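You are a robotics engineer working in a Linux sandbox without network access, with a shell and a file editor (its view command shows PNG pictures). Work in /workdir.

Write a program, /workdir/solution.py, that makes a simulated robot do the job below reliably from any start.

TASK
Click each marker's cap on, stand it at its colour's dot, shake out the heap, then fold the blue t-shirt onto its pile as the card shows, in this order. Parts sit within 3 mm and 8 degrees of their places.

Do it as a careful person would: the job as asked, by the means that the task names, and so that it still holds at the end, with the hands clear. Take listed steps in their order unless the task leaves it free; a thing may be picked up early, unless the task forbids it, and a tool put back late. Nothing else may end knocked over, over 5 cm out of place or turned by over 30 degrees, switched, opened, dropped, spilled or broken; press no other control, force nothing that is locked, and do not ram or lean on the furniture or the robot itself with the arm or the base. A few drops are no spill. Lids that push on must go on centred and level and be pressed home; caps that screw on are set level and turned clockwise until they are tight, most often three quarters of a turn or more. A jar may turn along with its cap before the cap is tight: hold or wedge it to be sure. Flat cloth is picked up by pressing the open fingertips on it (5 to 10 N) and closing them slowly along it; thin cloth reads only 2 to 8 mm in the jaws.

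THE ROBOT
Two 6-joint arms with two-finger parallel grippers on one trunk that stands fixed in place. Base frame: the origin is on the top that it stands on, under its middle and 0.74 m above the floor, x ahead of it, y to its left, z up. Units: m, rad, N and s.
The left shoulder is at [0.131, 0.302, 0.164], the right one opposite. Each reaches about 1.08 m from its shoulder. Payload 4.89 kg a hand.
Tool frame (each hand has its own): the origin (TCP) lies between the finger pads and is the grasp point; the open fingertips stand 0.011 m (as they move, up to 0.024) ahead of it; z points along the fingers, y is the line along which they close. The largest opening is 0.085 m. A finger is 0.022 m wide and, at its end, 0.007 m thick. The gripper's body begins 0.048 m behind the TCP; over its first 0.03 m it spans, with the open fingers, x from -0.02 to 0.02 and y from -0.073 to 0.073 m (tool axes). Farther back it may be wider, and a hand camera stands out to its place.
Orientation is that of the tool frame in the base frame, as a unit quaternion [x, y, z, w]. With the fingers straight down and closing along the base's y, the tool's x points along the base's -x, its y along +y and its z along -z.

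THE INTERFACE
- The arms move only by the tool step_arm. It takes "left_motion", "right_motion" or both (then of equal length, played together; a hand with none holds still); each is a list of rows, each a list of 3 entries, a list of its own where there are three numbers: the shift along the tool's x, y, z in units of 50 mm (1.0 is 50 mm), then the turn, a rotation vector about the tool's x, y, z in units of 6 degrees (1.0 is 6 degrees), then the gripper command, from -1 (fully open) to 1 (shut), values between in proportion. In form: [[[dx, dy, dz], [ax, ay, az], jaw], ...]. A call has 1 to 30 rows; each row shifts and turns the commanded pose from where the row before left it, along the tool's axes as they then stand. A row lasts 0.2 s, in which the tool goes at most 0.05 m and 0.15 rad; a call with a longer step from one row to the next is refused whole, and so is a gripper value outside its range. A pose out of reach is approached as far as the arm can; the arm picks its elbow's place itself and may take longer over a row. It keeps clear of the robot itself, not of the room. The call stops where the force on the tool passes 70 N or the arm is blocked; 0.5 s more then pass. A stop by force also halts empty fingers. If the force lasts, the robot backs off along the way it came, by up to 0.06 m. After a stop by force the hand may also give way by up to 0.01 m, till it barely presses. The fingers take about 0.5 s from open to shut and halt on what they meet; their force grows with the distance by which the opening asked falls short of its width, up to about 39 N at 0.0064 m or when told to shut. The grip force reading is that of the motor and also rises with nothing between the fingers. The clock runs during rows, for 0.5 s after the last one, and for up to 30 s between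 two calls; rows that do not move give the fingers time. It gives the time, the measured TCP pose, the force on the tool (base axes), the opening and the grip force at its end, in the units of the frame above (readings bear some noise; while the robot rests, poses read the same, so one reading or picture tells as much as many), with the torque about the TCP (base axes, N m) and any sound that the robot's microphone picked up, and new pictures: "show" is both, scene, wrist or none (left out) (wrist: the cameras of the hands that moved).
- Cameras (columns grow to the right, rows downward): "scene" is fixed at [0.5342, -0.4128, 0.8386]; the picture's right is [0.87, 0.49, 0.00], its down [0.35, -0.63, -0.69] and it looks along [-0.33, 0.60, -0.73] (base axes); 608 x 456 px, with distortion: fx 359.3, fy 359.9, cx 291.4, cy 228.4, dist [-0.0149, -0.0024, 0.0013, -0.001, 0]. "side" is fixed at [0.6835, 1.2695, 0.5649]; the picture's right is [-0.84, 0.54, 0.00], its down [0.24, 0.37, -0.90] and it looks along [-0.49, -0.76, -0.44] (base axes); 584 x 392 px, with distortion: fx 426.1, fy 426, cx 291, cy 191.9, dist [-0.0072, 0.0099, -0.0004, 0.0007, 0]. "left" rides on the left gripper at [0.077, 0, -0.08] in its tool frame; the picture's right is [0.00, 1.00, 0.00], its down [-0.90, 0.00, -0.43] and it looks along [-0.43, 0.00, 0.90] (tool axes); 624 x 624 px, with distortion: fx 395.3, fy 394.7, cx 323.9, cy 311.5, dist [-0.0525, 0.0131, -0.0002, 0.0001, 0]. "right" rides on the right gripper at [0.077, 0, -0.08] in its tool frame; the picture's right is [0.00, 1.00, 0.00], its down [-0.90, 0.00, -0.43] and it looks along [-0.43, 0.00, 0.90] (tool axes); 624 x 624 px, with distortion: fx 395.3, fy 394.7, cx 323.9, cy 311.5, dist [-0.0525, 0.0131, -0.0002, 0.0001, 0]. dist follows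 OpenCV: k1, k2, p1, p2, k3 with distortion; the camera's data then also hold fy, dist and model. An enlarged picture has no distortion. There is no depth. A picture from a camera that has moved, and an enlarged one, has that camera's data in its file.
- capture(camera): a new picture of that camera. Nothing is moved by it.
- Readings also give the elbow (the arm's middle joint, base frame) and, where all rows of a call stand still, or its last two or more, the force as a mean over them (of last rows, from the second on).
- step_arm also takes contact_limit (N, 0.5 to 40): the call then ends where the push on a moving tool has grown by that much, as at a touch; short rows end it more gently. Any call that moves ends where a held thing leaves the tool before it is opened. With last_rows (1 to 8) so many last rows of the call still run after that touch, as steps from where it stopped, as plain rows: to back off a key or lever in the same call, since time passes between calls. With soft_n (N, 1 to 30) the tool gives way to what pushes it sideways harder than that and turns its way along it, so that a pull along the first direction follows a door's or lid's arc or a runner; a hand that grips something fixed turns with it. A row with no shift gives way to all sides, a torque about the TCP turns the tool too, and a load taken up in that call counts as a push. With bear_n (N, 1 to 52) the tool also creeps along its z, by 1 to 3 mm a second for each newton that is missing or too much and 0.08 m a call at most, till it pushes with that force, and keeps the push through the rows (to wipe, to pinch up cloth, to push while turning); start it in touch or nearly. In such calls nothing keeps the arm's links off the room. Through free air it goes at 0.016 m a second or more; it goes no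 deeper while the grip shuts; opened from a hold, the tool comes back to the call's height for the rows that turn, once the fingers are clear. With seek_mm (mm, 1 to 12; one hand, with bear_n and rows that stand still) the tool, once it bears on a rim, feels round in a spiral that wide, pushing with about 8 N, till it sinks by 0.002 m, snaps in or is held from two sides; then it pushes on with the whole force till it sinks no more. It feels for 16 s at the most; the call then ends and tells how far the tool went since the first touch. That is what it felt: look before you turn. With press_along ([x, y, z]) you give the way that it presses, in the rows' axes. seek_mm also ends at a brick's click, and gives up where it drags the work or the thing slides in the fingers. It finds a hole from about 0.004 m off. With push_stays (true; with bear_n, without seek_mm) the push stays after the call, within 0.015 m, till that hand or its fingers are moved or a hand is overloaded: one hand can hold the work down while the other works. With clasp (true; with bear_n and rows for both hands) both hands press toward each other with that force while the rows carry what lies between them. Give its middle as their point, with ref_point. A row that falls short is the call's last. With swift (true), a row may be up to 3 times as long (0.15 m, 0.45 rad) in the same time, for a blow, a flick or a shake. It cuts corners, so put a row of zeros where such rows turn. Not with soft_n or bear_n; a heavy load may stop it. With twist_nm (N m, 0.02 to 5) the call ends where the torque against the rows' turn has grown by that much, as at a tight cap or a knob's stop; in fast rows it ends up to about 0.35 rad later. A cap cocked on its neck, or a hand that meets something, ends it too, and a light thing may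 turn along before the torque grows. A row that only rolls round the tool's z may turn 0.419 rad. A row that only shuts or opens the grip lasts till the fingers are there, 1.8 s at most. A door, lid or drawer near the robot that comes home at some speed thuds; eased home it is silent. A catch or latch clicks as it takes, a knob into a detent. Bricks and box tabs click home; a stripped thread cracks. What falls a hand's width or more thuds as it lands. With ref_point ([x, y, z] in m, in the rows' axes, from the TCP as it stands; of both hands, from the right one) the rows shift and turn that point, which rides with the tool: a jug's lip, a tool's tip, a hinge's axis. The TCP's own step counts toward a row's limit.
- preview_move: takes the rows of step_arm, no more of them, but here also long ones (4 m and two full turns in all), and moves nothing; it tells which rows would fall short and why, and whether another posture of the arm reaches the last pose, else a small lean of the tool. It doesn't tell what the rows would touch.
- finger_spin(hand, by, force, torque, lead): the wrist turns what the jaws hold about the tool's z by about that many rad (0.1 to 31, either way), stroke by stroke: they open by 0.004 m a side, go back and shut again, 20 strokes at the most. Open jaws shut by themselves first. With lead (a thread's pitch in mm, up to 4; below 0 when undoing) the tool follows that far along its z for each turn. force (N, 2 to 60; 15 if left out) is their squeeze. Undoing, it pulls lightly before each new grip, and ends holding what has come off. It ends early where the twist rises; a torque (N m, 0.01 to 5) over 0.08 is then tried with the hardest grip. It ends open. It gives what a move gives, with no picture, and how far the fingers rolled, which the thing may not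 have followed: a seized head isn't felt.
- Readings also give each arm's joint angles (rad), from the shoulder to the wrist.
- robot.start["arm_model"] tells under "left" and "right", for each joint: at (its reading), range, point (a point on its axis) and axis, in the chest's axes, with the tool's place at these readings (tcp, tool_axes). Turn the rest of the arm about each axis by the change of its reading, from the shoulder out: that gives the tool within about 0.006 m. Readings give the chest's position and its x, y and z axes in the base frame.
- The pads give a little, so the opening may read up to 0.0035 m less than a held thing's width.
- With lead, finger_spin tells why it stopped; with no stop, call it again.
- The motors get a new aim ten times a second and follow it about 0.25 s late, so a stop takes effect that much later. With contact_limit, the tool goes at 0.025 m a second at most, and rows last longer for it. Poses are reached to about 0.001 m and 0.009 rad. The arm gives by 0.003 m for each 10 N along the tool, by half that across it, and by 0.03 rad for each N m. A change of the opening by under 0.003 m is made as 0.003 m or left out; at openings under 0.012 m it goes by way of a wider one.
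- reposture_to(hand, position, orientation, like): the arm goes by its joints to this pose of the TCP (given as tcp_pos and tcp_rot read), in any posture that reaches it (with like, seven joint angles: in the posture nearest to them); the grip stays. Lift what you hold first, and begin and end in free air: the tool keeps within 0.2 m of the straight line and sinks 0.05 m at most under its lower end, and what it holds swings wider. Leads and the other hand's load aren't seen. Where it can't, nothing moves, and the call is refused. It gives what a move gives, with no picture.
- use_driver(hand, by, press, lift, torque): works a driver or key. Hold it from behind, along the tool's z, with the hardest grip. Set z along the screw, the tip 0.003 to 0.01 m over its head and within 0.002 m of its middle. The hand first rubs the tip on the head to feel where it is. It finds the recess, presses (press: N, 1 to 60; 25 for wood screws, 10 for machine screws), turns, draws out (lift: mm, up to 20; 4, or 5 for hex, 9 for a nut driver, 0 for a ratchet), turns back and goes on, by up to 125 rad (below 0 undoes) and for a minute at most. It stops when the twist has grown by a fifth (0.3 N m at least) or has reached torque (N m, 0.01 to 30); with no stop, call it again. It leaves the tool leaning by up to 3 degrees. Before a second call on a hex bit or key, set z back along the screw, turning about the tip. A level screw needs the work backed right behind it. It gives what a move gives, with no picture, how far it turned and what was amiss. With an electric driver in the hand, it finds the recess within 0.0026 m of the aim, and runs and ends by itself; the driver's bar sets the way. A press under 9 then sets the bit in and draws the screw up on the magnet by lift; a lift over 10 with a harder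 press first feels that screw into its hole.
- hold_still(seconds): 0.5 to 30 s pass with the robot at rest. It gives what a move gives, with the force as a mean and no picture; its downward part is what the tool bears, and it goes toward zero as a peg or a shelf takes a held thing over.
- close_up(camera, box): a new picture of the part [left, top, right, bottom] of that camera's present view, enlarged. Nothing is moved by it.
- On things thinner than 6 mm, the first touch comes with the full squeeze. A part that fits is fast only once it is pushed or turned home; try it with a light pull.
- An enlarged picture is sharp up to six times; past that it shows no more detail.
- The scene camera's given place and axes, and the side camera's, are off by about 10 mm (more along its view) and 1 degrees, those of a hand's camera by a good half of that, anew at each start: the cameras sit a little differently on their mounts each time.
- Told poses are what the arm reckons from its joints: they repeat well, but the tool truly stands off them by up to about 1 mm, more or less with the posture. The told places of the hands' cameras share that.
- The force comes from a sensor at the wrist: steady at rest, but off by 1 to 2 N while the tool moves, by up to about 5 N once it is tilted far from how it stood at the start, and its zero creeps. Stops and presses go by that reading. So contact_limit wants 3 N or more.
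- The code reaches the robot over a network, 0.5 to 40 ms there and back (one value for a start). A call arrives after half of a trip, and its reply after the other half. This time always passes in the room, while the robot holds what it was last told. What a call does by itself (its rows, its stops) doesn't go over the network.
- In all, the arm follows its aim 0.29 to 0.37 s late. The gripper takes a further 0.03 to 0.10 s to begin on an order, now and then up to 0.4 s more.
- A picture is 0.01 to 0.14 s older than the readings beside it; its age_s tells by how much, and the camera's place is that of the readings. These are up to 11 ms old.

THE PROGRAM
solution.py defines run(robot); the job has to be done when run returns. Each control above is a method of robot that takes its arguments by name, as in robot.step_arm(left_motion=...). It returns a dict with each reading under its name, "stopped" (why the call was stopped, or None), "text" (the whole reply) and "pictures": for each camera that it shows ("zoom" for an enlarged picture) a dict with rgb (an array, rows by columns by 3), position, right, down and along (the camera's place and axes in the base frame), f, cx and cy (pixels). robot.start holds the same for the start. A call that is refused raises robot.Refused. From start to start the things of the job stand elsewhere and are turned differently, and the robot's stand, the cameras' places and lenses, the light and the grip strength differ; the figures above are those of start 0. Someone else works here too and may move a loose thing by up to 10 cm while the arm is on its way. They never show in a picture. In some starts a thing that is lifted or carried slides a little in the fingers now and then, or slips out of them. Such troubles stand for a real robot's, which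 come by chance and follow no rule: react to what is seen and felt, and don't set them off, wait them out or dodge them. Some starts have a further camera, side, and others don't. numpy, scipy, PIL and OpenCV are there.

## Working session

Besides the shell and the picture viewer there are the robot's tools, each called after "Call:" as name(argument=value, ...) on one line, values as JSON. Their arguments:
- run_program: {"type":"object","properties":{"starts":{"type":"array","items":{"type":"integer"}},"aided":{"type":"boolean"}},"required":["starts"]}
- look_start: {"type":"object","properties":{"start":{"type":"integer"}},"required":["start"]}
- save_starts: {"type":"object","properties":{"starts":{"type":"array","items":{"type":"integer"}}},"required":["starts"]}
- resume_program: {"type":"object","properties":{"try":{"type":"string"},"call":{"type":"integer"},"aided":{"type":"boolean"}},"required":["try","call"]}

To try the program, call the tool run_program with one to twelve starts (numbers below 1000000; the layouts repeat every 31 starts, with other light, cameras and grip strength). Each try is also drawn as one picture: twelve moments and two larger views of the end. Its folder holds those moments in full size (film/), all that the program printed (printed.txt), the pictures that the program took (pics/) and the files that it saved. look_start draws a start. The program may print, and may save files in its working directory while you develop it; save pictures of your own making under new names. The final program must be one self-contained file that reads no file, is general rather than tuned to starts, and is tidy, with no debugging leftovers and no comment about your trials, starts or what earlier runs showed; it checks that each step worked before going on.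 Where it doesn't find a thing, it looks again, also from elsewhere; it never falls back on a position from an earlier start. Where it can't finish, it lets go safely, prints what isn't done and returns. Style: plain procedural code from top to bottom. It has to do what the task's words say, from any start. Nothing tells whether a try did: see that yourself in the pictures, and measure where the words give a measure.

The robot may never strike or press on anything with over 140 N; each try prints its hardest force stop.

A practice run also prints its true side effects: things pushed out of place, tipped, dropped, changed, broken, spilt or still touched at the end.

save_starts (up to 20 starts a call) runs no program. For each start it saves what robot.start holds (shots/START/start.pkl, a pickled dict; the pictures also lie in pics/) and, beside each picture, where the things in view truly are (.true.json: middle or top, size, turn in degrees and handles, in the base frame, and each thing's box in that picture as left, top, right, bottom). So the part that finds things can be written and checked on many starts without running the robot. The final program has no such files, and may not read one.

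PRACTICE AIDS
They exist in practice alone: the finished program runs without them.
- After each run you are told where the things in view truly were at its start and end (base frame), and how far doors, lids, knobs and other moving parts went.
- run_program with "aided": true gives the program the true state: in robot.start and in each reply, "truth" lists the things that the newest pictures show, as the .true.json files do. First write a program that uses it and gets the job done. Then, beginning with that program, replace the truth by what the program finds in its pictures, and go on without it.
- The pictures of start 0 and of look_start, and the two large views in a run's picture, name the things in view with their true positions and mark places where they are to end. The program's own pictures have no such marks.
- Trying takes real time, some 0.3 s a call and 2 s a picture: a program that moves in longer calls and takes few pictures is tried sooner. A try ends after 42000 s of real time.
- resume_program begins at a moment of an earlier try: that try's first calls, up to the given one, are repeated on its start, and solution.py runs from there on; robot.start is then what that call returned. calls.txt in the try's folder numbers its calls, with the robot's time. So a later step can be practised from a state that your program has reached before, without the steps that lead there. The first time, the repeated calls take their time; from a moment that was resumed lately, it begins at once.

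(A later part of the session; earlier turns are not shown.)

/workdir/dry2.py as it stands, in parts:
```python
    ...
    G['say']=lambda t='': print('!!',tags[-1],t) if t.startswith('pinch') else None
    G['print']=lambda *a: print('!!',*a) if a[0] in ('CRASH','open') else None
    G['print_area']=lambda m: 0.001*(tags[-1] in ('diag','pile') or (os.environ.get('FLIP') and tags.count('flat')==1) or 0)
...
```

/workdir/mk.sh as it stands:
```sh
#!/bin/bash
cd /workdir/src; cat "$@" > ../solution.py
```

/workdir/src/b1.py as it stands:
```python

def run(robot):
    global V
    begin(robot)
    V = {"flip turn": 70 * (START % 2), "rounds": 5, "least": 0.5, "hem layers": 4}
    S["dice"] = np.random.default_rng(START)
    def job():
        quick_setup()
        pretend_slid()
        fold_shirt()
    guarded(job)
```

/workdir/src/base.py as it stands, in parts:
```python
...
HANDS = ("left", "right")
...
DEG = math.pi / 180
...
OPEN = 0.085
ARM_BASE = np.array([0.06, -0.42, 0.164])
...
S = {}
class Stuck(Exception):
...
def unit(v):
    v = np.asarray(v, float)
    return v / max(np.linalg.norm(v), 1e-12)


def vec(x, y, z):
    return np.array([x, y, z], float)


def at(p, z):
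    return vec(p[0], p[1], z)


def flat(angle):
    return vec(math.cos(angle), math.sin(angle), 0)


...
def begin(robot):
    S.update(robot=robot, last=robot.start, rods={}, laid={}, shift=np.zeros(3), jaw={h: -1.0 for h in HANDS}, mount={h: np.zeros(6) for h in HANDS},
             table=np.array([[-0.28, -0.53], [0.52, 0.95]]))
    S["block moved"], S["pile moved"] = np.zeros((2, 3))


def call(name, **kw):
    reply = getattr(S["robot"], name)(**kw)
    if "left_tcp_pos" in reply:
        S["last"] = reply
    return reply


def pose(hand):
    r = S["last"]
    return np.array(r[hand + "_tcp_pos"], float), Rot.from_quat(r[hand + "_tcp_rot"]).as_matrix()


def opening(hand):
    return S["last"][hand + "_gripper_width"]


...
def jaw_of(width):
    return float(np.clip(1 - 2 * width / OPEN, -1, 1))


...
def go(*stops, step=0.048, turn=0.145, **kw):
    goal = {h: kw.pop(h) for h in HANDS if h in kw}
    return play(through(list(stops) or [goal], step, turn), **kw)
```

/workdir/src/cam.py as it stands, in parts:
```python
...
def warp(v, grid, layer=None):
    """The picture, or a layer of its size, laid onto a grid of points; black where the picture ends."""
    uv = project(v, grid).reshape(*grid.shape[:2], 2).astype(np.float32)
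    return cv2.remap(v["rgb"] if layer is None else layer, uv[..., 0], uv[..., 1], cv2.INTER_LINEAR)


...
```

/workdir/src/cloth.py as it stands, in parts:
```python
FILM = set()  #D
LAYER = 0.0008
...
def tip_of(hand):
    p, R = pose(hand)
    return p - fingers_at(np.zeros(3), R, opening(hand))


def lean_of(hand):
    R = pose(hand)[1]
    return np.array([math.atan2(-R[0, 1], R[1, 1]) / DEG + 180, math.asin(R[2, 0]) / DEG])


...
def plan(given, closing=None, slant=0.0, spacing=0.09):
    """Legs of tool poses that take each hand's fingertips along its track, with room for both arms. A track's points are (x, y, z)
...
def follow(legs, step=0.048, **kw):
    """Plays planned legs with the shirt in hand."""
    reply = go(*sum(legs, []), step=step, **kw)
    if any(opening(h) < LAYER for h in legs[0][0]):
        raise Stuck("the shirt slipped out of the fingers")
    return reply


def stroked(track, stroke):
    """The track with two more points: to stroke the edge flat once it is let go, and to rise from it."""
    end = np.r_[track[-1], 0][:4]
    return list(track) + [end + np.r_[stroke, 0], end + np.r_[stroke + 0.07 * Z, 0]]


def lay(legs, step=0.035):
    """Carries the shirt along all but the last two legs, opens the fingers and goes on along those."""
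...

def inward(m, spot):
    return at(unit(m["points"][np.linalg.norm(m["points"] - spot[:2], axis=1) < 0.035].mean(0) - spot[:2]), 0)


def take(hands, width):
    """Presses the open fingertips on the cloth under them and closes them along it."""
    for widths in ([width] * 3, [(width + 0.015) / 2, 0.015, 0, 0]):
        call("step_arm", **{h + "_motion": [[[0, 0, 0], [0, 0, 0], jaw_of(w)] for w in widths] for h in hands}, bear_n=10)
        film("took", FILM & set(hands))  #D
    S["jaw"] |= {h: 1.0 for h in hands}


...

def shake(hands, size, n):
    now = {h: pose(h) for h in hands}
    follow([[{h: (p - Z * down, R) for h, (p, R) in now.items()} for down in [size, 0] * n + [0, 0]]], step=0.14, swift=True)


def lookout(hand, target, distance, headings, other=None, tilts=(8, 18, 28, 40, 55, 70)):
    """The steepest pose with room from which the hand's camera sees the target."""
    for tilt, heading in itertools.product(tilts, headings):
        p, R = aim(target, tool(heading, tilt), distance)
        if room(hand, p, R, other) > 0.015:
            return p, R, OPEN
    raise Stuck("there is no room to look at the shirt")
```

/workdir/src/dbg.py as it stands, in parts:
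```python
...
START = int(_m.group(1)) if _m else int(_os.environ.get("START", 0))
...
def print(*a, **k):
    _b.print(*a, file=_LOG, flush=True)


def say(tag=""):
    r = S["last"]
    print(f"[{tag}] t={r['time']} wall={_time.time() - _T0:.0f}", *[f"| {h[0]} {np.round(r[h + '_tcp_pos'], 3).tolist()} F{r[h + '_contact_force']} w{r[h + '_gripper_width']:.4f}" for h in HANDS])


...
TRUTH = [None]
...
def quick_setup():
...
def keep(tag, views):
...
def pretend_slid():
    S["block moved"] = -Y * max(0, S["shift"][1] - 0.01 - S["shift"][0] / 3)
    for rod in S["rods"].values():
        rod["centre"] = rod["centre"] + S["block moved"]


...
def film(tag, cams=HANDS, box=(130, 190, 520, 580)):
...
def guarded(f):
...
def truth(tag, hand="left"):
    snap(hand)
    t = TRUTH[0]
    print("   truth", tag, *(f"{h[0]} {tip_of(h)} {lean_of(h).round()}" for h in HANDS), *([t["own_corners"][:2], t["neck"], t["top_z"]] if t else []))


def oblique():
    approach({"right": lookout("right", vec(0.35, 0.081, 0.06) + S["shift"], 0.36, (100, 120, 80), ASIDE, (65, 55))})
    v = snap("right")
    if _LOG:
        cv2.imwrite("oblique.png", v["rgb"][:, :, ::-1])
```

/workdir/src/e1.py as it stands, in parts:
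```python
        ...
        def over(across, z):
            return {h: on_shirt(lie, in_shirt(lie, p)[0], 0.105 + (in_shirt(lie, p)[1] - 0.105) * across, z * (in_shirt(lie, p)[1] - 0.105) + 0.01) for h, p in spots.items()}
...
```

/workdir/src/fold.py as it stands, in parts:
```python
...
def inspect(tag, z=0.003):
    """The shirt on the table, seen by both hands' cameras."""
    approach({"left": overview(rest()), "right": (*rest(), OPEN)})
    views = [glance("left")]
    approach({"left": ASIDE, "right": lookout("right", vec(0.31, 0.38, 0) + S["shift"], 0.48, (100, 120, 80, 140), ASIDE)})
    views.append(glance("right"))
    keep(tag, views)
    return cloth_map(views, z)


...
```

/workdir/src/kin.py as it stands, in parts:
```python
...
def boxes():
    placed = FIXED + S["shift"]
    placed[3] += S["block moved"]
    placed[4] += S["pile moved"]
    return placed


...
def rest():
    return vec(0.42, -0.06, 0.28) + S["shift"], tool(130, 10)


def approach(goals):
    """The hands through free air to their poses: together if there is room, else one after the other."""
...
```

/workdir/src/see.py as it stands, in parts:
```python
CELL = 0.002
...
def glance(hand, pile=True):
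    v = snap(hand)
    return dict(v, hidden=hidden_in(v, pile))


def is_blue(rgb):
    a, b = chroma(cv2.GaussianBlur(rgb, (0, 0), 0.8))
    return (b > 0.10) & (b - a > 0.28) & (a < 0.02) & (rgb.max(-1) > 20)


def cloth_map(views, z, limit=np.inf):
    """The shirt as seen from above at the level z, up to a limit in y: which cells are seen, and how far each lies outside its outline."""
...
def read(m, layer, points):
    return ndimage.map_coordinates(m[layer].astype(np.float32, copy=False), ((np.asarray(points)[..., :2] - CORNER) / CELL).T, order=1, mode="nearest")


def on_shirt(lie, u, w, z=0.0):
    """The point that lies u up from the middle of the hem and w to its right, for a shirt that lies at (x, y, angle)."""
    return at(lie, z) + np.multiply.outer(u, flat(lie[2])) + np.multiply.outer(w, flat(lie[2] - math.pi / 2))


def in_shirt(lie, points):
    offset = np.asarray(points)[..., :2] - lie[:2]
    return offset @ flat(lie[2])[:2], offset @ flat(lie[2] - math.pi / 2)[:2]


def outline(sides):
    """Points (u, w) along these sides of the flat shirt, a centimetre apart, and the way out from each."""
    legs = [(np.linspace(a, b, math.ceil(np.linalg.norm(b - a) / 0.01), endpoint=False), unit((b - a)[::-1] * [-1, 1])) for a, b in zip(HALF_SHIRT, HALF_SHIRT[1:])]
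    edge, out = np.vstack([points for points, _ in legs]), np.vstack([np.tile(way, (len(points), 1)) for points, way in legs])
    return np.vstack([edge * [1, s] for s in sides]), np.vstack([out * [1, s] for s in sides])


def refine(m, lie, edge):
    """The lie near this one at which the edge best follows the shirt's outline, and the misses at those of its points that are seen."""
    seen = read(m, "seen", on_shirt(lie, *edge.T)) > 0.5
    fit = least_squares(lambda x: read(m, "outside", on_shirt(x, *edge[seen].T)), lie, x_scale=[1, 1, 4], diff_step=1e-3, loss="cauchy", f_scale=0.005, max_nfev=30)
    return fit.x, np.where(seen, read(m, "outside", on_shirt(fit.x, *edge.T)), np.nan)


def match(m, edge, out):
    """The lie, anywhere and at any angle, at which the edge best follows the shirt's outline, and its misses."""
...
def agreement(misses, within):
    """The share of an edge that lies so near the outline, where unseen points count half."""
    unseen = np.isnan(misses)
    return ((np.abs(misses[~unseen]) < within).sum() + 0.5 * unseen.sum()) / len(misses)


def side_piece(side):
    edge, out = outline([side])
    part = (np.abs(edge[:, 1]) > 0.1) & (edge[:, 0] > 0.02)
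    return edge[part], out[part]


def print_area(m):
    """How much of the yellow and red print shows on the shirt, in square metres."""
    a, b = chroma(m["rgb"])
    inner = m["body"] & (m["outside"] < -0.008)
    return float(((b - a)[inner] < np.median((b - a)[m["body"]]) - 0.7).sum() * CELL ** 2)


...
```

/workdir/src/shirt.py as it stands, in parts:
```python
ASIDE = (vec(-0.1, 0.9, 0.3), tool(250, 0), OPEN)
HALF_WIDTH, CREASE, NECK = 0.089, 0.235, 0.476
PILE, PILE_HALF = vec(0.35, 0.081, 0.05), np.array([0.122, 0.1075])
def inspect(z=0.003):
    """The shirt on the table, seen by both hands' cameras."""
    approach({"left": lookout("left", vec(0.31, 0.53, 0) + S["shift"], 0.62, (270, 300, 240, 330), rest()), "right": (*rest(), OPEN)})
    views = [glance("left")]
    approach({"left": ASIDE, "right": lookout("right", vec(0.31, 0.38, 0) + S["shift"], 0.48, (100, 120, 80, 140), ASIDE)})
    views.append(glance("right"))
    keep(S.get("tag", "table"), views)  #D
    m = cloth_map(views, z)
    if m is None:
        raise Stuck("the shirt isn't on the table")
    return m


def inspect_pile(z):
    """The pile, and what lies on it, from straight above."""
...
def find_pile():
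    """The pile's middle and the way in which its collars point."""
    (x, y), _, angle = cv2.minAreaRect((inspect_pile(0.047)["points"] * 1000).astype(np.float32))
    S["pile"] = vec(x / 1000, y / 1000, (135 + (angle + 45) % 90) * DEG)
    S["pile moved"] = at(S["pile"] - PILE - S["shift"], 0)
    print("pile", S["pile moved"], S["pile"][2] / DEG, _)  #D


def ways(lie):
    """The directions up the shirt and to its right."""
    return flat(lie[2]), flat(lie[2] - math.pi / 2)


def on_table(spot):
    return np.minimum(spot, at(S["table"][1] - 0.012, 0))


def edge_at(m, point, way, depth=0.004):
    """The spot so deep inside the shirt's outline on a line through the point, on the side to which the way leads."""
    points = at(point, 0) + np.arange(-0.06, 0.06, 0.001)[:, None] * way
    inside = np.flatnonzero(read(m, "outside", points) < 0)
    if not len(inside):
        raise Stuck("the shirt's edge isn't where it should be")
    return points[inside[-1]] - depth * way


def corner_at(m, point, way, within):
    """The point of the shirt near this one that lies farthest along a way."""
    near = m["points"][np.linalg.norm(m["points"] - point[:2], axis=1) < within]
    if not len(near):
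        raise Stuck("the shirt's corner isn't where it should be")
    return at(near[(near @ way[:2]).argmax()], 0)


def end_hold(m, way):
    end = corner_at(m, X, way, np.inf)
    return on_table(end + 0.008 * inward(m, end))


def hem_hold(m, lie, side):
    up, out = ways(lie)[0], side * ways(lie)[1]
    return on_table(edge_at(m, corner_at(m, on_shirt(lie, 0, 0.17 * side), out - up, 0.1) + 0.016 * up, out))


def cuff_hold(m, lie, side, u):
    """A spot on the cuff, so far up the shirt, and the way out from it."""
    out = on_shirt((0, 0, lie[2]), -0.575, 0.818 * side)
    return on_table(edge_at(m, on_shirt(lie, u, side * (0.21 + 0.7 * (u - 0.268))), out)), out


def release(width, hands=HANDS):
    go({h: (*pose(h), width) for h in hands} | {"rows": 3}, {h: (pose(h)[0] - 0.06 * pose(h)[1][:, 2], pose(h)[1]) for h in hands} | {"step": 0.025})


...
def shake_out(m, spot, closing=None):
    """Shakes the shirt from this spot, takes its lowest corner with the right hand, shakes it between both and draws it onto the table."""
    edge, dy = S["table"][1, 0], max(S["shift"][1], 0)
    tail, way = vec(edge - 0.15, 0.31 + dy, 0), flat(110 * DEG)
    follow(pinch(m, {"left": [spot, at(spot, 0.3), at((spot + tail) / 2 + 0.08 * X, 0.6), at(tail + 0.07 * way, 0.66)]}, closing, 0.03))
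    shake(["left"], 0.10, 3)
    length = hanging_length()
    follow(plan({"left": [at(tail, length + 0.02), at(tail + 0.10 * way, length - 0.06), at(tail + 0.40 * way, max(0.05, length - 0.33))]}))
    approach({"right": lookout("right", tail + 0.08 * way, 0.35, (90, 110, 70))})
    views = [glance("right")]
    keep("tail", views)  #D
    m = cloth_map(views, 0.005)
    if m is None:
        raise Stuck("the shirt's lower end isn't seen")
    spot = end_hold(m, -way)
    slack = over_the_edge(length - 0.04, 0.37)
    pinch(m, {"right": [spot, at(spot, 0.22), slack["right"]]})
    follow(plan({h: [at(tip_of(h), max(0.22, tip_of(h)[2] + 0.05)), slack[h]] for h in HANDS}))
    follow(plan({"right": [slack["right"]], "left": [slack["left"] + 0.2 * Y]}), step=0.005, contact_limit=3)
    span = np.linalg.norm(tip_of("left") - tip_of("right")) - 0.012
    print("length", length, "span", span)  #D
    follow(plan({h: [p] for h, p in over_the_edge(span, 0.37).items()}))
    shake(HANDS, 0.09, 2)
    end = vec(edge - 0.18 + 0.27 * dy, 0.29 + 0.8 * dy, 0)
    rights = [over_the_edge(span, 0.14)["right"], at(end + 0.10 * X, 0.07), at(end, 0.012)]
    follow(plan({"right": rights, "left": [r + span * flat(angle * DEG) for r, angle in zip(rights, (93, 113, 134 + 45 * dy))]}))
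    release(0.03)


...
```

```bash
cd /workdir; cp src/cloth.py src/cloth_v4.py; cp src/shirt.py src/shirt_v1.py; python - <<'EOF'
s=open('src/cloth.py').read()
a=s.index('def inward(m, spot):'); b=s.index('def shake(hands')
s=s[:a]+'''def take(closing, width, thickness):
    """Pins the cloth with the inner fingertip while the outer one sweeps its edge up against it; the hand leans so that the outer one stays down."""
    call("step_arm", **{h + "_motion": [[[0, 0, 0], [0, 0, 0], jaw_of(width)]] * 3 for h in closing}, bear_n=10)
    film("on", FILM & set(closing))  #D
    widths = np.r_[np.linspace(width, 0.015, math.ceil((width - 0.006) / 0.009)), 0, 0, 0]
    steps, rows = -np.diff(np.maximum(widths, thickness)), {}
    for hand, out in closing.items():
        R, S["jaw"][hand] = pose(hand)[1], 1.0
        turn = R.T @ np.cross(Z, out) * thickness * (1 / 0.024 - 1 / width) / steps.sum() / (6 * DEG)
        rows[hand + "_motion"] = [[(-R.T @ out * step / 2 / 0.05).tolist(), (turn * step).tolist(), jaw_of(w)] for step, w in zip(steps, widths)]
    call("step_arm", **rows, bear_n=10)
    film("took", FILM & set(closing))  #D


def pinch(tracks, closing, width=0.026, layers=2):
    """Pinches so many layers at the cloth's edge: the inner finger at the first point of each hand's track, the other one outward along
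    the closing way; wider if it gets too few. Gives the legs that are planned from there on."""
    middles = {h: t[0] + closing[h] * width / 2 for h, t in tracks.items()}
    hover, down, *legs = plan({h: [middles[h] + 0.07 * Z, middles[h]] + t[1:] for h, t in tracks.items()}, closing, layers * LAYER / width)
    approach({h: (p, R, width) for h, (p, R) in hover[0].items()})
    for wider in (0, 0.008, 0.018):
        poses, wide = {h: (down[-1][h][0] - wider / 4 * out, down[-1][h][1]) for h, out in closing.items()}, min(width + wider, OPEN)
        stops = [{h: (p + above / R[2, 2] * R[:, 2], R, wide) for h, (p, R) in poses.items()} | {"step": step} for above, step in [(0.03, 0.035), (0.012, 0.008)]]
        if wider:
            release(0.02, closing)
        go(*stops)
        take(closing, wide, layers * LAYER)
        say("pinch " + " ".join(f"{h[0]}{lean_of(h).round()}" for h in tracks) + f" cost {S['plan cost']:.0f}")  #D
        closing = {h: out for h, out in closing.items() if opening(h) < max(1, layers * 0.7) * LAYER}
        if not closing:
            return legs
    raise Stuck("the fingers didn't get hold of the shirt")


def release(width, hands):
    go({h: (*pose(h), width) for h in hands} | {"rows": 3}, {h: (pose(h)[0] - 0.05 * pose(h)[1][:, 2], pose(h)[1]) for h in hands} | {"step": 0.025})


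'''+s[b:]
open('src/cloth.py','w').write(s)

s=open('src/shirt.py').read()
s=s.replace('HALF_WIDTH, CREASE, NECK = 0.089, 0.235, 0.476','HALF_WIDTH, LENGTH, GRIP_LINE = 0.102, 0.486, 0.412')
a=s.index('def on_table(spot):')
s=s[:a]+'''def on_table(spot):
    return np.minimum(spot, at(S["table"][1] - 0.024, 0))


def edge_at(m, point, way, depth=0.016):
    """The spot so deep inside the shirt's outline on a line through the point, on the side to which the way leads."""
    points = at(point, 0) + np.arange(-0.06, 0.06, 0.001)[:, None] * way
    inside = np.flatnonzero(read(m, "outside", points) < 0)
    if not len(inside):
        raise Stuck("the shirt's edge isn't where it should be")
    return points[inside[-1]] - depth * way


def corner_at(m, point, way, within):
    """The point of the shirt near this one that lies farthest along a way."""
    near = m["points"][np.linalg.norm(m["points"] - point[:2], axis=1) < within]
    if not len(near):
        raise Stuck("the shirt's corner isn't where it should be")
    return at(near[(near @ way[:2]).argmax()], 0)


def end_hold(m, end):
    """A spot just inside this end of the shirt, and the way out from it."""
    out = unit(end - at(m["points"][np.linalg.norm(m["points"] - end[:2], axis=1) < 0.035].mean(0), 0) + 1e-4 * X)
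    return on_table(end - 0.023 * out), out


def hem_hold(m, lie, side):
    up, out = ways(lie)[0], side * ways(lie)[1]
    return on_table(edge_at(m, corner_at(m, on_shirt(lie, 0, 0.17 * side), out - up, 0.1) + 0.016 * up, out))


def cuff_hold(m, lie, side, u):
    """A spot on the cuff, so far up the shirt, and the way out from it."""
    out = on_shirt((0, 0, lie[2]), -0.575, 0.818 * side)
    return on_table(edge_at(m, on_shirt(lie, u, side * (0.21 + 0.7 * (u - 0.268))), out)), out


def clear_of_shoulder(spots):
    """The shift along the table that brings these spots out from under the left shoulder."""
    return max(0.0, *(0.3 - spot[0] for spot in spots)) * X + 0.05 * Z


def hanging_length():
    """How far the shirt hangs down from the left hand."""
    top = tip_of("left")
    approach({"right": lookout("right", at(top, 0.3), 0.5, (90, 75, 105), None, (80, 70, 60))})
    v = glance("right")
    keep("hang", [v])  #D
    heights, across = np.arange(top[2] - 0.15, 0.03, -0.004), unit(np.cross(top - v["place"], Z))
    grid = at(top, 0) + heights[:, None, None] * Z + np.arange(-0.16, 0.16, 0.004)[:, None] * across
    labels, count = ndimage.label(ndimage.binary_opening(is_blue(warp(v, grid)) & (warp(v, grid, v["hidden"]) == 0), iterations=2))
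    if not count:
        raise Stuck("the shirt doesn't hang from the hand")
    return top[2] - heights[(labels == 1 + np.bincount(labels.ravel())[1:].argmax()).any(1)].min()


def over_the_edge(span, z):
    edge, y = S["table"][1, 0], max(0.24, 0.26 + S["shift"][1])
    return {"right": vec(edge + 0.04, y, z), "left": vec(edge + 0.02, y + span, z)}


def shake_out(spot, out):
    """Shakes the shirt from this spot, takes its lowest corner with the right hand, shakes it between both and draws it onto the table."""
    edge, dy = S["table"][1, 0], max(S["shift"][1], 0)
    tail, way = vec(edge - 0.125, 0.30 + dy, 0), flat(110 * DEG)
    free = spot + (clear_of_shoulder([spot]) if 0.25 < spot[1] < 0.65 else 0.05 * Z)
    follow(pinch({"left": [spot, free, at(free, 0.3), at((free + tail) / 2 + 0.07 * X, 0.6), at(tail + 0.07 * way, 0.66)]}, {"left": out}, 0.034))
    shake(["left"], 0.10, 3)
    length = hanging_length()
    drawn = min(0.40, length - 0.05)
    follow(plan({"left": [at(tail, length + 0.02), at(tail + 0.10 * way, length - 0.06), at(tail + drawn * way, length + 0.07 - drawn)]}))
    approach({"right": lookout("right", tail + 0.08 * way, 0.35, (90, 110, 70))})
    views = [glance("right")]
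    keep("tail", views)  #D
    m = cloth_map(views, 0.005)
    if m is None:
        raise Stuck("the shirt's lower end isn't seen")
    spot, out = end_hold(m, corner_at(m, vec(1.35, tail[1], 0), -way, 1))
    slack = over_the_edge(length - 0.05, 0.37)
    pinch({"right": [spot, at(spot, 0.22), slack["right"]]}, {"right": out}, 0.032)
    follow(plan({h: [at(tip_of(h), max(0.22, tip_of(h)[2] + 0.05)), slack[h]] for h in HANDS}))
    follow(plan({"right": [slack["right"]], "left": [slack["left"] + 0.2 * Y]}), step=0.005, contact_limit=3)
    span = np.linalg.norm(tip_of("left") - tip_of("right")) - 0.012
    print("length", length, "span", span)  #D
    follow(plan({h: [p] for h, p in over_the_edge(span, 0.37).items()}))
    shake(HANDS, 0.09, 2)
    end = vec(edge - 0.18 + 0.27 * dy, 0.29 + 0.8 * dy, 0)
    rights = [over_the_edge(span, 0.14)["right"], at(end + 0.10 * X, 0.07), at(end, 0.012)]
    follow(plan({"right": rights, "left": [r + span * flat(angle * DEG) for r, angle in zip(rights, (93, 113, 134 + 45 * dy))]}))
    release(0.03, HANDS)


def best_lie():
    """Where the spread shirt fits best between the board, the left arm's foot and the table's edges."""
    edge = outline([1, -1])[0]

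    def space(lie):
        points = on_shirt(lie, *edge.T)
        (x, y), near = S["table"][1] - points[:, :2].max(0), points[:, 1].min() - boxes()[0, 1, 1]
        foot = np.hypot(points[:, 0] - ARM_BASE[0], points[:, 1] + ARM_BASE[1]).min() - 0.075
        return min(foot, (x + 0.035) / 2, (y + 0.07) / 3, near - 0.005, 0.015) - 0.01 * lie[1]

    return max((vec(S["table"][1, 0] - 0.008 - 0.17 * math.sin(angle * DEG), y, angle * DEG) for angle in range(92, 108, 2) for y in np.arange(0.24, 0.42, 0.01)), key=space)


def spread(m, lie, side):
    """Lifts the shirt by the hem corner and the sleeve of this side, shakes it and draws it flat over the table's front edge.
    Taken by its outer side, the shirt is turned over."""
    goal = best_lie()
    up, out = ways(goal)
    (cuff, off_cuff), hem = cuff_hold(m, lie, side, 0.345), hem_hold(m, lie, side)
    front, end = over_the_edge(0, 0.37)["right"], on_shirt(goal, 0.014, -0.16)
    stops = [(front, flat(93 * DEG), 90, 0), (at(front, 0.14), flat(95 * DEG), 90, 0), (at(end + 0.33 * out, 0.10), up, 60, 0),
             (at(end + 0.2 * out, 0.06), up, 25, 0), (at(end + 0.06 * out, 0.035), up, 8, 0.008), (at(end, 0.007), up, 0, 0.015)]
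    tracks, turn = {}, (goal[2] - lie[2]) / DEG
    for hand, spot, far, turned in [("right", hem, 0, turn), ("left", cuff, 1, turn + 70 * (side > 0))]:
        points = [np.r_[p + far * ((0.365 - eased) * along + (0.075 + eased) * (math.sin(slope * DEG) * Z - math.cos(slope * DEG) * out)), turned * min(1, (k + 1) / 3)]
                  for k, (p, along, slope, eased) in enumerate(stops)]
        free = spot + clear_of_shoulder([(hem + cuff) / 2])
        tracks[hand] = [spot, free, at(free + 0.03 * X, 0.22)] + stroked(points, -0.03 * out)
    legs = pinch(tracks, {"right": side * ways(lie)[1], "left": off_cuff})
    follow(legs[:3])
    shake(HANDS, 0.09, 2)
    lay(legs[3:], 0.048)


def find_heap():
    """A spot by which to lift the shirt from the shelf beside the table, and the way out from it; None if it isn't there."""
    for x, heading in [(0.02, 200), (0.2, 160), (-0.1, 240)]:
        approach({"left": lookout("left", vec(x, 0.95, -0.04) + S["shift"], 0.38, (heading, heading + 30, heading - 30), rest()), "right": (*rest(), OPEN)})
        views = [glance("left")]
        keep("heap", views)  #D
        m = cloth_map(views, -0.03)
        if m and m["points"][:, 1].mean() > S["table"][1, 1] + 0.03:
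            out = flat(S["dice"].uniform(165, 200) * DEG)
            return at(edge_at(m, at(m["points"].mean(0), 0) + 0.09 * out, out, 0.023), -0.04), out
    return None


def any_hold(m):
    """A spot by which to lift the shirt from the table or, if little of it is there, from the pile, and the way out from it."""
    free = m and m["points"][m["points"][:, 1] > boxes()[0, 1, 1] + 0.05]
    if m is None or len(free) * CELL ** 2 < 0.01:
        return at(S["pile"][:2] + S["dice"].uniform(-0.05, 0.05, 2), PILE[2] + 0.01), Y
    way = flat((S["dice"].uniform(270, 320) if len(free) > 0.9 * len(m["points"]) else S["dice"].uniform(40, 90)) * DEG)
    return end_hold(m, corner_at(m, vec(1.27, 0.42, 0), way, 1))


def lay_open(hold):
    """Shakes and spreads the shirt till it lies flat and face down. Gives its map and its lie."""
    for _ in range(V["rounds"]):
        if hold:
            shake_out(*hold)
            S["tag"] = "diag"  #D
        m, sides = inspect(), {}
        if m:
            lie, misses = match(m, *outline([1, -1]))
            face_up = print_area(m) > 0.0004
            sides = {side: match(m, *side_piece(side)) for side in ((1, -1) if face_up else (-1, 1))}
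            print("open", lie, best_lie(), f"{agreement(misses, 0.012):.2f} print {print_area(m) * 1e4:.1f}", *[f"| {s} {l[2] / DEG:.0f} {agreement(e, 0.008):.2f}" for s, (l, e) in sides.items()])  #D
            sides = {side: lie for side, (lie, misses) in sides.items() if agreement(misses, 0.008) > 0.65 and abs(lie[2] / DEG - 100) < 45}
            if len(sides) == 2 and not face_up and agreement(misses, 0.012) > V["flat"] and abs(lie[2] / DEG - 100) < 15:
                return m, lie
        hold = not sides and any_hold(m)
        if sides:
            side = next(iter(sides))
            spread(m, sides[side], side)
            S["tag"] = "flat"  #D
    raise Stuck("the shirt doesn't lie flat")


def fold_side(m, lie, side):
    """Folds this side of the shirt, with its sleeve, onto the back; the inner side comes first. Gives the new map and lie."""
    up, out = ways(lie)[0], side * ways(lie)[1]
    (cuff, off_cuff), tracks = cuff_hold(m, lie, side, 0.33), {}
    for hand, spot, turn, pull, stroke in [("right", hem_hold(m, lie, side), 0, -0.004, -out), ("left", cuff, 70 * side, 0.008, off_cuff - 2 * (off_cuff @ out) * out)]:
        flap = side * in_shirt(lie, spot)[1] - HALF_WIDTH + 0.007
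        arc = [np.r_[spot - across * flap * out + pull * up + (0.007 * across + high * flap) * Z, turn * across / 2] for across, high in [(1, 0.85), (2, 0)]]
        tracks[hand] = [spot] + stroked(arc, 0.03 * stroke)
    lay(pinch(tracks, {"right": out, "left": off_cuff}), 0.025)
    S["tag"] = "one" if side < 0 else "strip"  #D
    m = inspect(0.005)
    if m is None:
        raise Stuck("the shirt isn't on the table")
    lie, misses = refine(m, lie, np.clip(outline([1, -1])[0], [-1, -HALF_WIDTH], [1, HALF_WIDTH if side > 0 else 1]))
    print("check", side, lie, f"{agreement(misses, 0.008):.2f} {agreement(misses, 0.015):.2f} {np.nanmin(misses):.3f} {np.nanmax(misses):.3f}")  #D
    if agreement(misses, 0.015) < V["least"]:
        raise Stuck("a side's fold isn't straight")
    return m, lie


def fold_hem(m, lie):
    """Draws the shirt by its hem till its upper half lies across the pile, where both hands reach it, and folds the hem up to the collar. Gives its lie."""
    up, sides = ways(lie)[0], {"right": -1, "left": 1}
    spots = {h: edge_at(m, edge_at(m, on_shirt(lie, 0.03, s * HALF_WIDTH), s * ways(lie)[1], 0.026), -up, 0.024) for h, s in sides.items()}
    angle = S["pile"][2] - 88 * DEG
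    drawn, tracks = np.r_[on_shirt((*on_shirt(S["pile"], 0, 0.083)[:2], angle), -LENGTH, 0)[:2], angle], {}
    for hand, spot in spots.items():
        arc = [(0.45, 0.12), (0.05, 0.13), (0.14, 0.225), (0.26, 0.235), (0.36, 0.16), (GRIP_LINE, 0.082)]
        arc = [np.r_[on_shirt(drawn, u, in_shirt(lie, spot)[1], z), (angle - lie[2]) / DEG] for u, z in arc]
        tracks[hand] = [spot + 0.001 * Z, at(spot - 0.03 * up, 0.08)] + stroked(arc, 0.025 * ways(drawn)[0])
    legs = pinch(tracks, {h: -up for h in HANDS}, 0.04, 4)
    follow(legs[:5], 0.035)  #D
    keep("dragged", [glance(h, False) for h in HANDS])  #D
    print("neck off", TRUTH[0] and np.array(in_shirt(drawn, TRUTH[0]["neck"])) - [0.476, 0])  #D
    legs = legs[5:]  #D
    lay(legs, 0.03)
    inspect_pile(0.062)  #D
    return drawn


def turn_onto_pile(lie):
    """Lifts the folded shirt by hem and shoulders together, turns it and lays it face up on the pile, its collar over the others."""
    up, pile, tracks = ways(lie)[0], S["pile"], {}
    turn, end = (pile[2] - math.pi - lie[2]) / DEG, PILE_HALF[0] + 0.004 - LENGTH + GRIP_LINE
    for hand, w in (("left", 0.078), ("right", -0.078)):
        spot = on_shirt(lie, GRIP_LINE, -w, PILE[2] + 0.002)
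        turning = np.r_[on_shirt(pile, -0.07, -0.05, 0.30) + w * flat(lie[2] + (90 + turn / 2) * DEG), turn / 2]
        laying = [np.r_[on_shirt(pile, u, w, PILE[2] + z), turn] for u, z in [(-0.135, 0.23), (-0.135, 0.18), (-0.08, 0.155), (0, 0.095), (end, 0.018)]]
        tracks[hand] = [spot, at(spot - 0.07 * up, 0.17), at(spot - 0.12 * up, 0.29), turning] + stroked(laying, 0.055 * ways(pile)[0])
    FILM.update(HANDS)  #D
    legs = pinch(tracks, {h: up for h in HANDS}, 0.078, 8)
    follow(legs[:4], 0.035)
    truth("hang")  #D
    lay(legs[4:], 0.025)
    FILM.clear()  #D


def check_pile():
    m = inspect_pile(0.062)
    u, w = in_shirt(S["pile"], m["points"])
    print("on pile", np.array([u.min(), u.max(), w.min(), w.max()]), print_area(m) * 1e4)  #D
    more_views("stereo")  #D
    oblique()  #D
    if np.abs(u).max() > PILE_HALF[0] + 0.03 or np.abs(w).max() > PILE_HALF[1] + 0.03 or print_area(m) < 0.0004:
        raise Stuck("the shirt doesn't lie neatly on the pile")


def put_shirt_down():
    """Lays a shirt that is still in hand on the free part of the table, and takes the hands off it."""
    hands = [h for h in HANDS if S["jaw"][h] == 1 and opening(h) >= LAYER]
    if hands and max(tip_of(h)[2] for h in hands) > 0.02:
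        if hands[1:]:
            release(0.03, hands[1:])
        hand, middle = hands[0], vec(S["table"][1, 0] - 0.15, 0.34 + max(S["shift"][1], 0), 0)
        approach({"right": (*rest(), OPEN)} if hand == "left" else {"left": ASIDE})
        end = middle + (0.3 if hand == "left" else 0.05) * flat(105 * DEG)
        follow(plan({hand: [at(tip_of(hand), 0.4), at(middle, 0.58), at((middle + end) / 2, 0.25), at(end, 0.06)]}))
    release(0.04, HANDS)


def fold_shirt():
    find_pile()
    m, lie = lay_open(not (S.get("lifted") and inspect()) and find_heap())
    for side in (-1, 1):
        m, lie = fold_side(m, lie, side)
    find_pile()
    turn_onto_pile(fold_hem(m, lie))
    check_pile()
'''
s=s.replace('''    m = cloth_map(views, z)
    if m is None:
        raise Stuck("the shirt isn't on the table")
    return m
''','''    return cloth_map(views, z)
''').replace('"""The shirt on the table, seen by both hands\' cameras."""','"""The shirt on the table, seen by both hands\' cameras; None if it isn\'t there."""')
s=s.replace('''    shake(["left"], 0.10, 3)
''','''    S["lifted"] = True
    shake(["left"], 0.10, 3)
''')
open('src/shirt.py','w').write(s)
open('src/dbg.py','a').write('''

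def more_views(tag):
    views = []
    for heading, tilt in [(180, 25), (150, 12), (105, 25)]:
        approach({"right": lookout("right", vec(0.35, 0.081, 0.06) + S["shift"], 0.33, (heading, heading + 15), ASIDE, (tilt, tilt + 10))})
        views.append(glance("right", False))
    keep(tag, views)
''')
open('src/b1.py','w').write('''

def run(robot):
    global V
    begin(robot)
    V = {"rounds": 4, "least": 0.5, "flat": 0.8}
    S["dice"] = np.random.default_rng(START)
    def job():
        quick_setup()
        pretend_slid()
        approach({"left": ASIDE})
        more_views("barestereo")
        for attempt in range(3):
            try:
                return fold_shirt()
            except Stuck as e:
                import traceback
                print("STUCK", e, [f.name for f in traceback.extract_tb(e.__traceback__)])
                say("stuck")
                put_shirt_down()
                if S["last"]["time"] > 200:
                    return inspect()
    guarded(job)
''')
s=open('dry2.py').read()
s=s.replace("a[0] in ('CRASH','open')","a[0] in ('CRASH','open','STUCK')")
open('dry2.py','w').write(s)
EOF
./mk.sh base.py kin.py cam.py dbg.py rods.py markers.py cloth.py see.py shirt.py b1.py; (FLIP=1 python dry2.py 1 4 2>&1 | cut -c1-200 > tmp/d1.txt &  python dry2.py 3 13 2>&1 | cut -c1-200 > tmp/d2.txt; wait); cat tmp/d1.txt tmp/d2.txt
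```

```text
!! start 1
!! heap pinch l[273.  -0.] cost 1
!! tail pinch r[236.  -0.] cost 2
!! open [0.175 0.321 1.357] [0.347 0.34  1.815] 0.52 print 10.0 | 1 78 1.00 | -1 111 0.54
!! diag pinch r[258.  -0.] l[223.   0.] cost 10
!! open [0.348 0.34  1.817] [0.347 0.34  1.815] 1.00 print 10.0 | 1 104 1.00 | -1 104 1.00
!! flat pinch r[284. -15.] l[249.  -0.] cost 7
!! open [0.348 0.34  1.817] [0.347 0.34  1.815] 1.00 print 0.0 | -1 104 1.00 | 1 104 1.00
!! flat pinch r[124.  29.] l[319.  45.] cost 38
!! one pinch r[284. -15.] l[69. -0.] cost 3
!! bare pinch r[194.  15.] l[194.  30.] cost 10
!! pile pinch l[182.  -0.] r[  2. -14.] cost 2
!! STUCK the shirt doesn't lie neatly on the pile ['job', 'fold_shirt', 'check_pile']
!! time 286.5
!! start 4
!! heap pinch l[288.  -0.] cost 1
!! tail pinch r[236. -30.] cost 10
!! open [0.202 0.401 1.458] [0.349 0.38  1.85 ] 0.52 print 10.0 | 1 84 1.00 | -1 118 0.54
!! diag pinch r[84. 15.] l[229.   0.] cost 25
!! open [0.349 0.38  1.851] [0.349 0.38  1.85 ] 1.00 print 10.0 | 1 106 1.00 | -1 106 1.00
!! flat pinch r[106.  30.] l[251.   0.] cost 27
!! open [0.349 0.38  1.851] [0.349 0.38  1.85 ] 1.00 print 0.0 | -1 106 1.00 | 1 106 1.00
!! flat pinch r[106.  30.] l[341.  46.] cost 60
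!! one pinch r[106.  30.] l[71. -0.] cost 6
!! bare pinch r[196.  30.] l[196.  44.] cost 24
!! pile pinch l[182.  -0.] r[  2. -14.] cost 1
!! STUCK the shirt doesn't lie neatly on the pile ['job', 'fold_shirt', 'check_pile']
!! time 267.5
!! start 3
!! heap pinch l[258.   0.] cost 1
!! tail pinch r[236. -15.] cost 3
!! open [0.239 0.351 1.407] [0.399 0.33  1.85 ] 0.52 print 10.0 | 1 81 1.00 | -1 222 0.52
!! diag pinch r[81.  0.] l[226.   0.] cost 10
!! open [0.399 0.33  1.851] [0.399 0.33  1.85 ] 1.00 print 0.0 | -1 106 1.00 | 1 106 1.00
!! flat pinch r[106.  15.] l[301.  44.] cost 21
!! one pinch r[106.  30.] l[71.  0.] cost 4
!! bare pinch r[196. -15.] l[196.  15.] cost 10
!! pile pinch l[182.  -0.] r[  2. -14.] cost 2
!! STUCK the shirt doesn't lie neatly on the pile ['job', 'fold_shirt', 'check_pile']
!! time 229.4
!! start 13
!! heap pinch l[285.  -0.] cost 1
!! tail pinch r[236.   0.] cost 1
!! call 28 (23 rows) close {('left', 'other'): (-0.002, 21)} {'left': [0.31, 0.48, 0.53]}
!! open [0.175 0.321 1.357] [0.345 0.27  1.745] 0.52 print 10.0 | 1 78 1.00 | -1 111 0.54
!! diag pinch r[258.   0.] l[223.   0.] cost 11
!! open [0.345 0.27  1.747] [0.345 0.27  1.745] 1.00 print 0.0 | -1 100 1.00 | 1 100 1.00
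!! flat pinch r[100.  -0.] l[315.  58.] cost 23
!! one pinch r[100.   0.] l[65. -0.] cost 1
!! bare pinch r[190.   0.] l[ 10. -15.] cost 6
!! pile pinch l[182.  -0.] r[  2. -14.] cost 2
!! STUCK the shirt doesn't lie neatly on the pile ['job', 'fold_shirt', 'check_pile']
!! time 268.7
```

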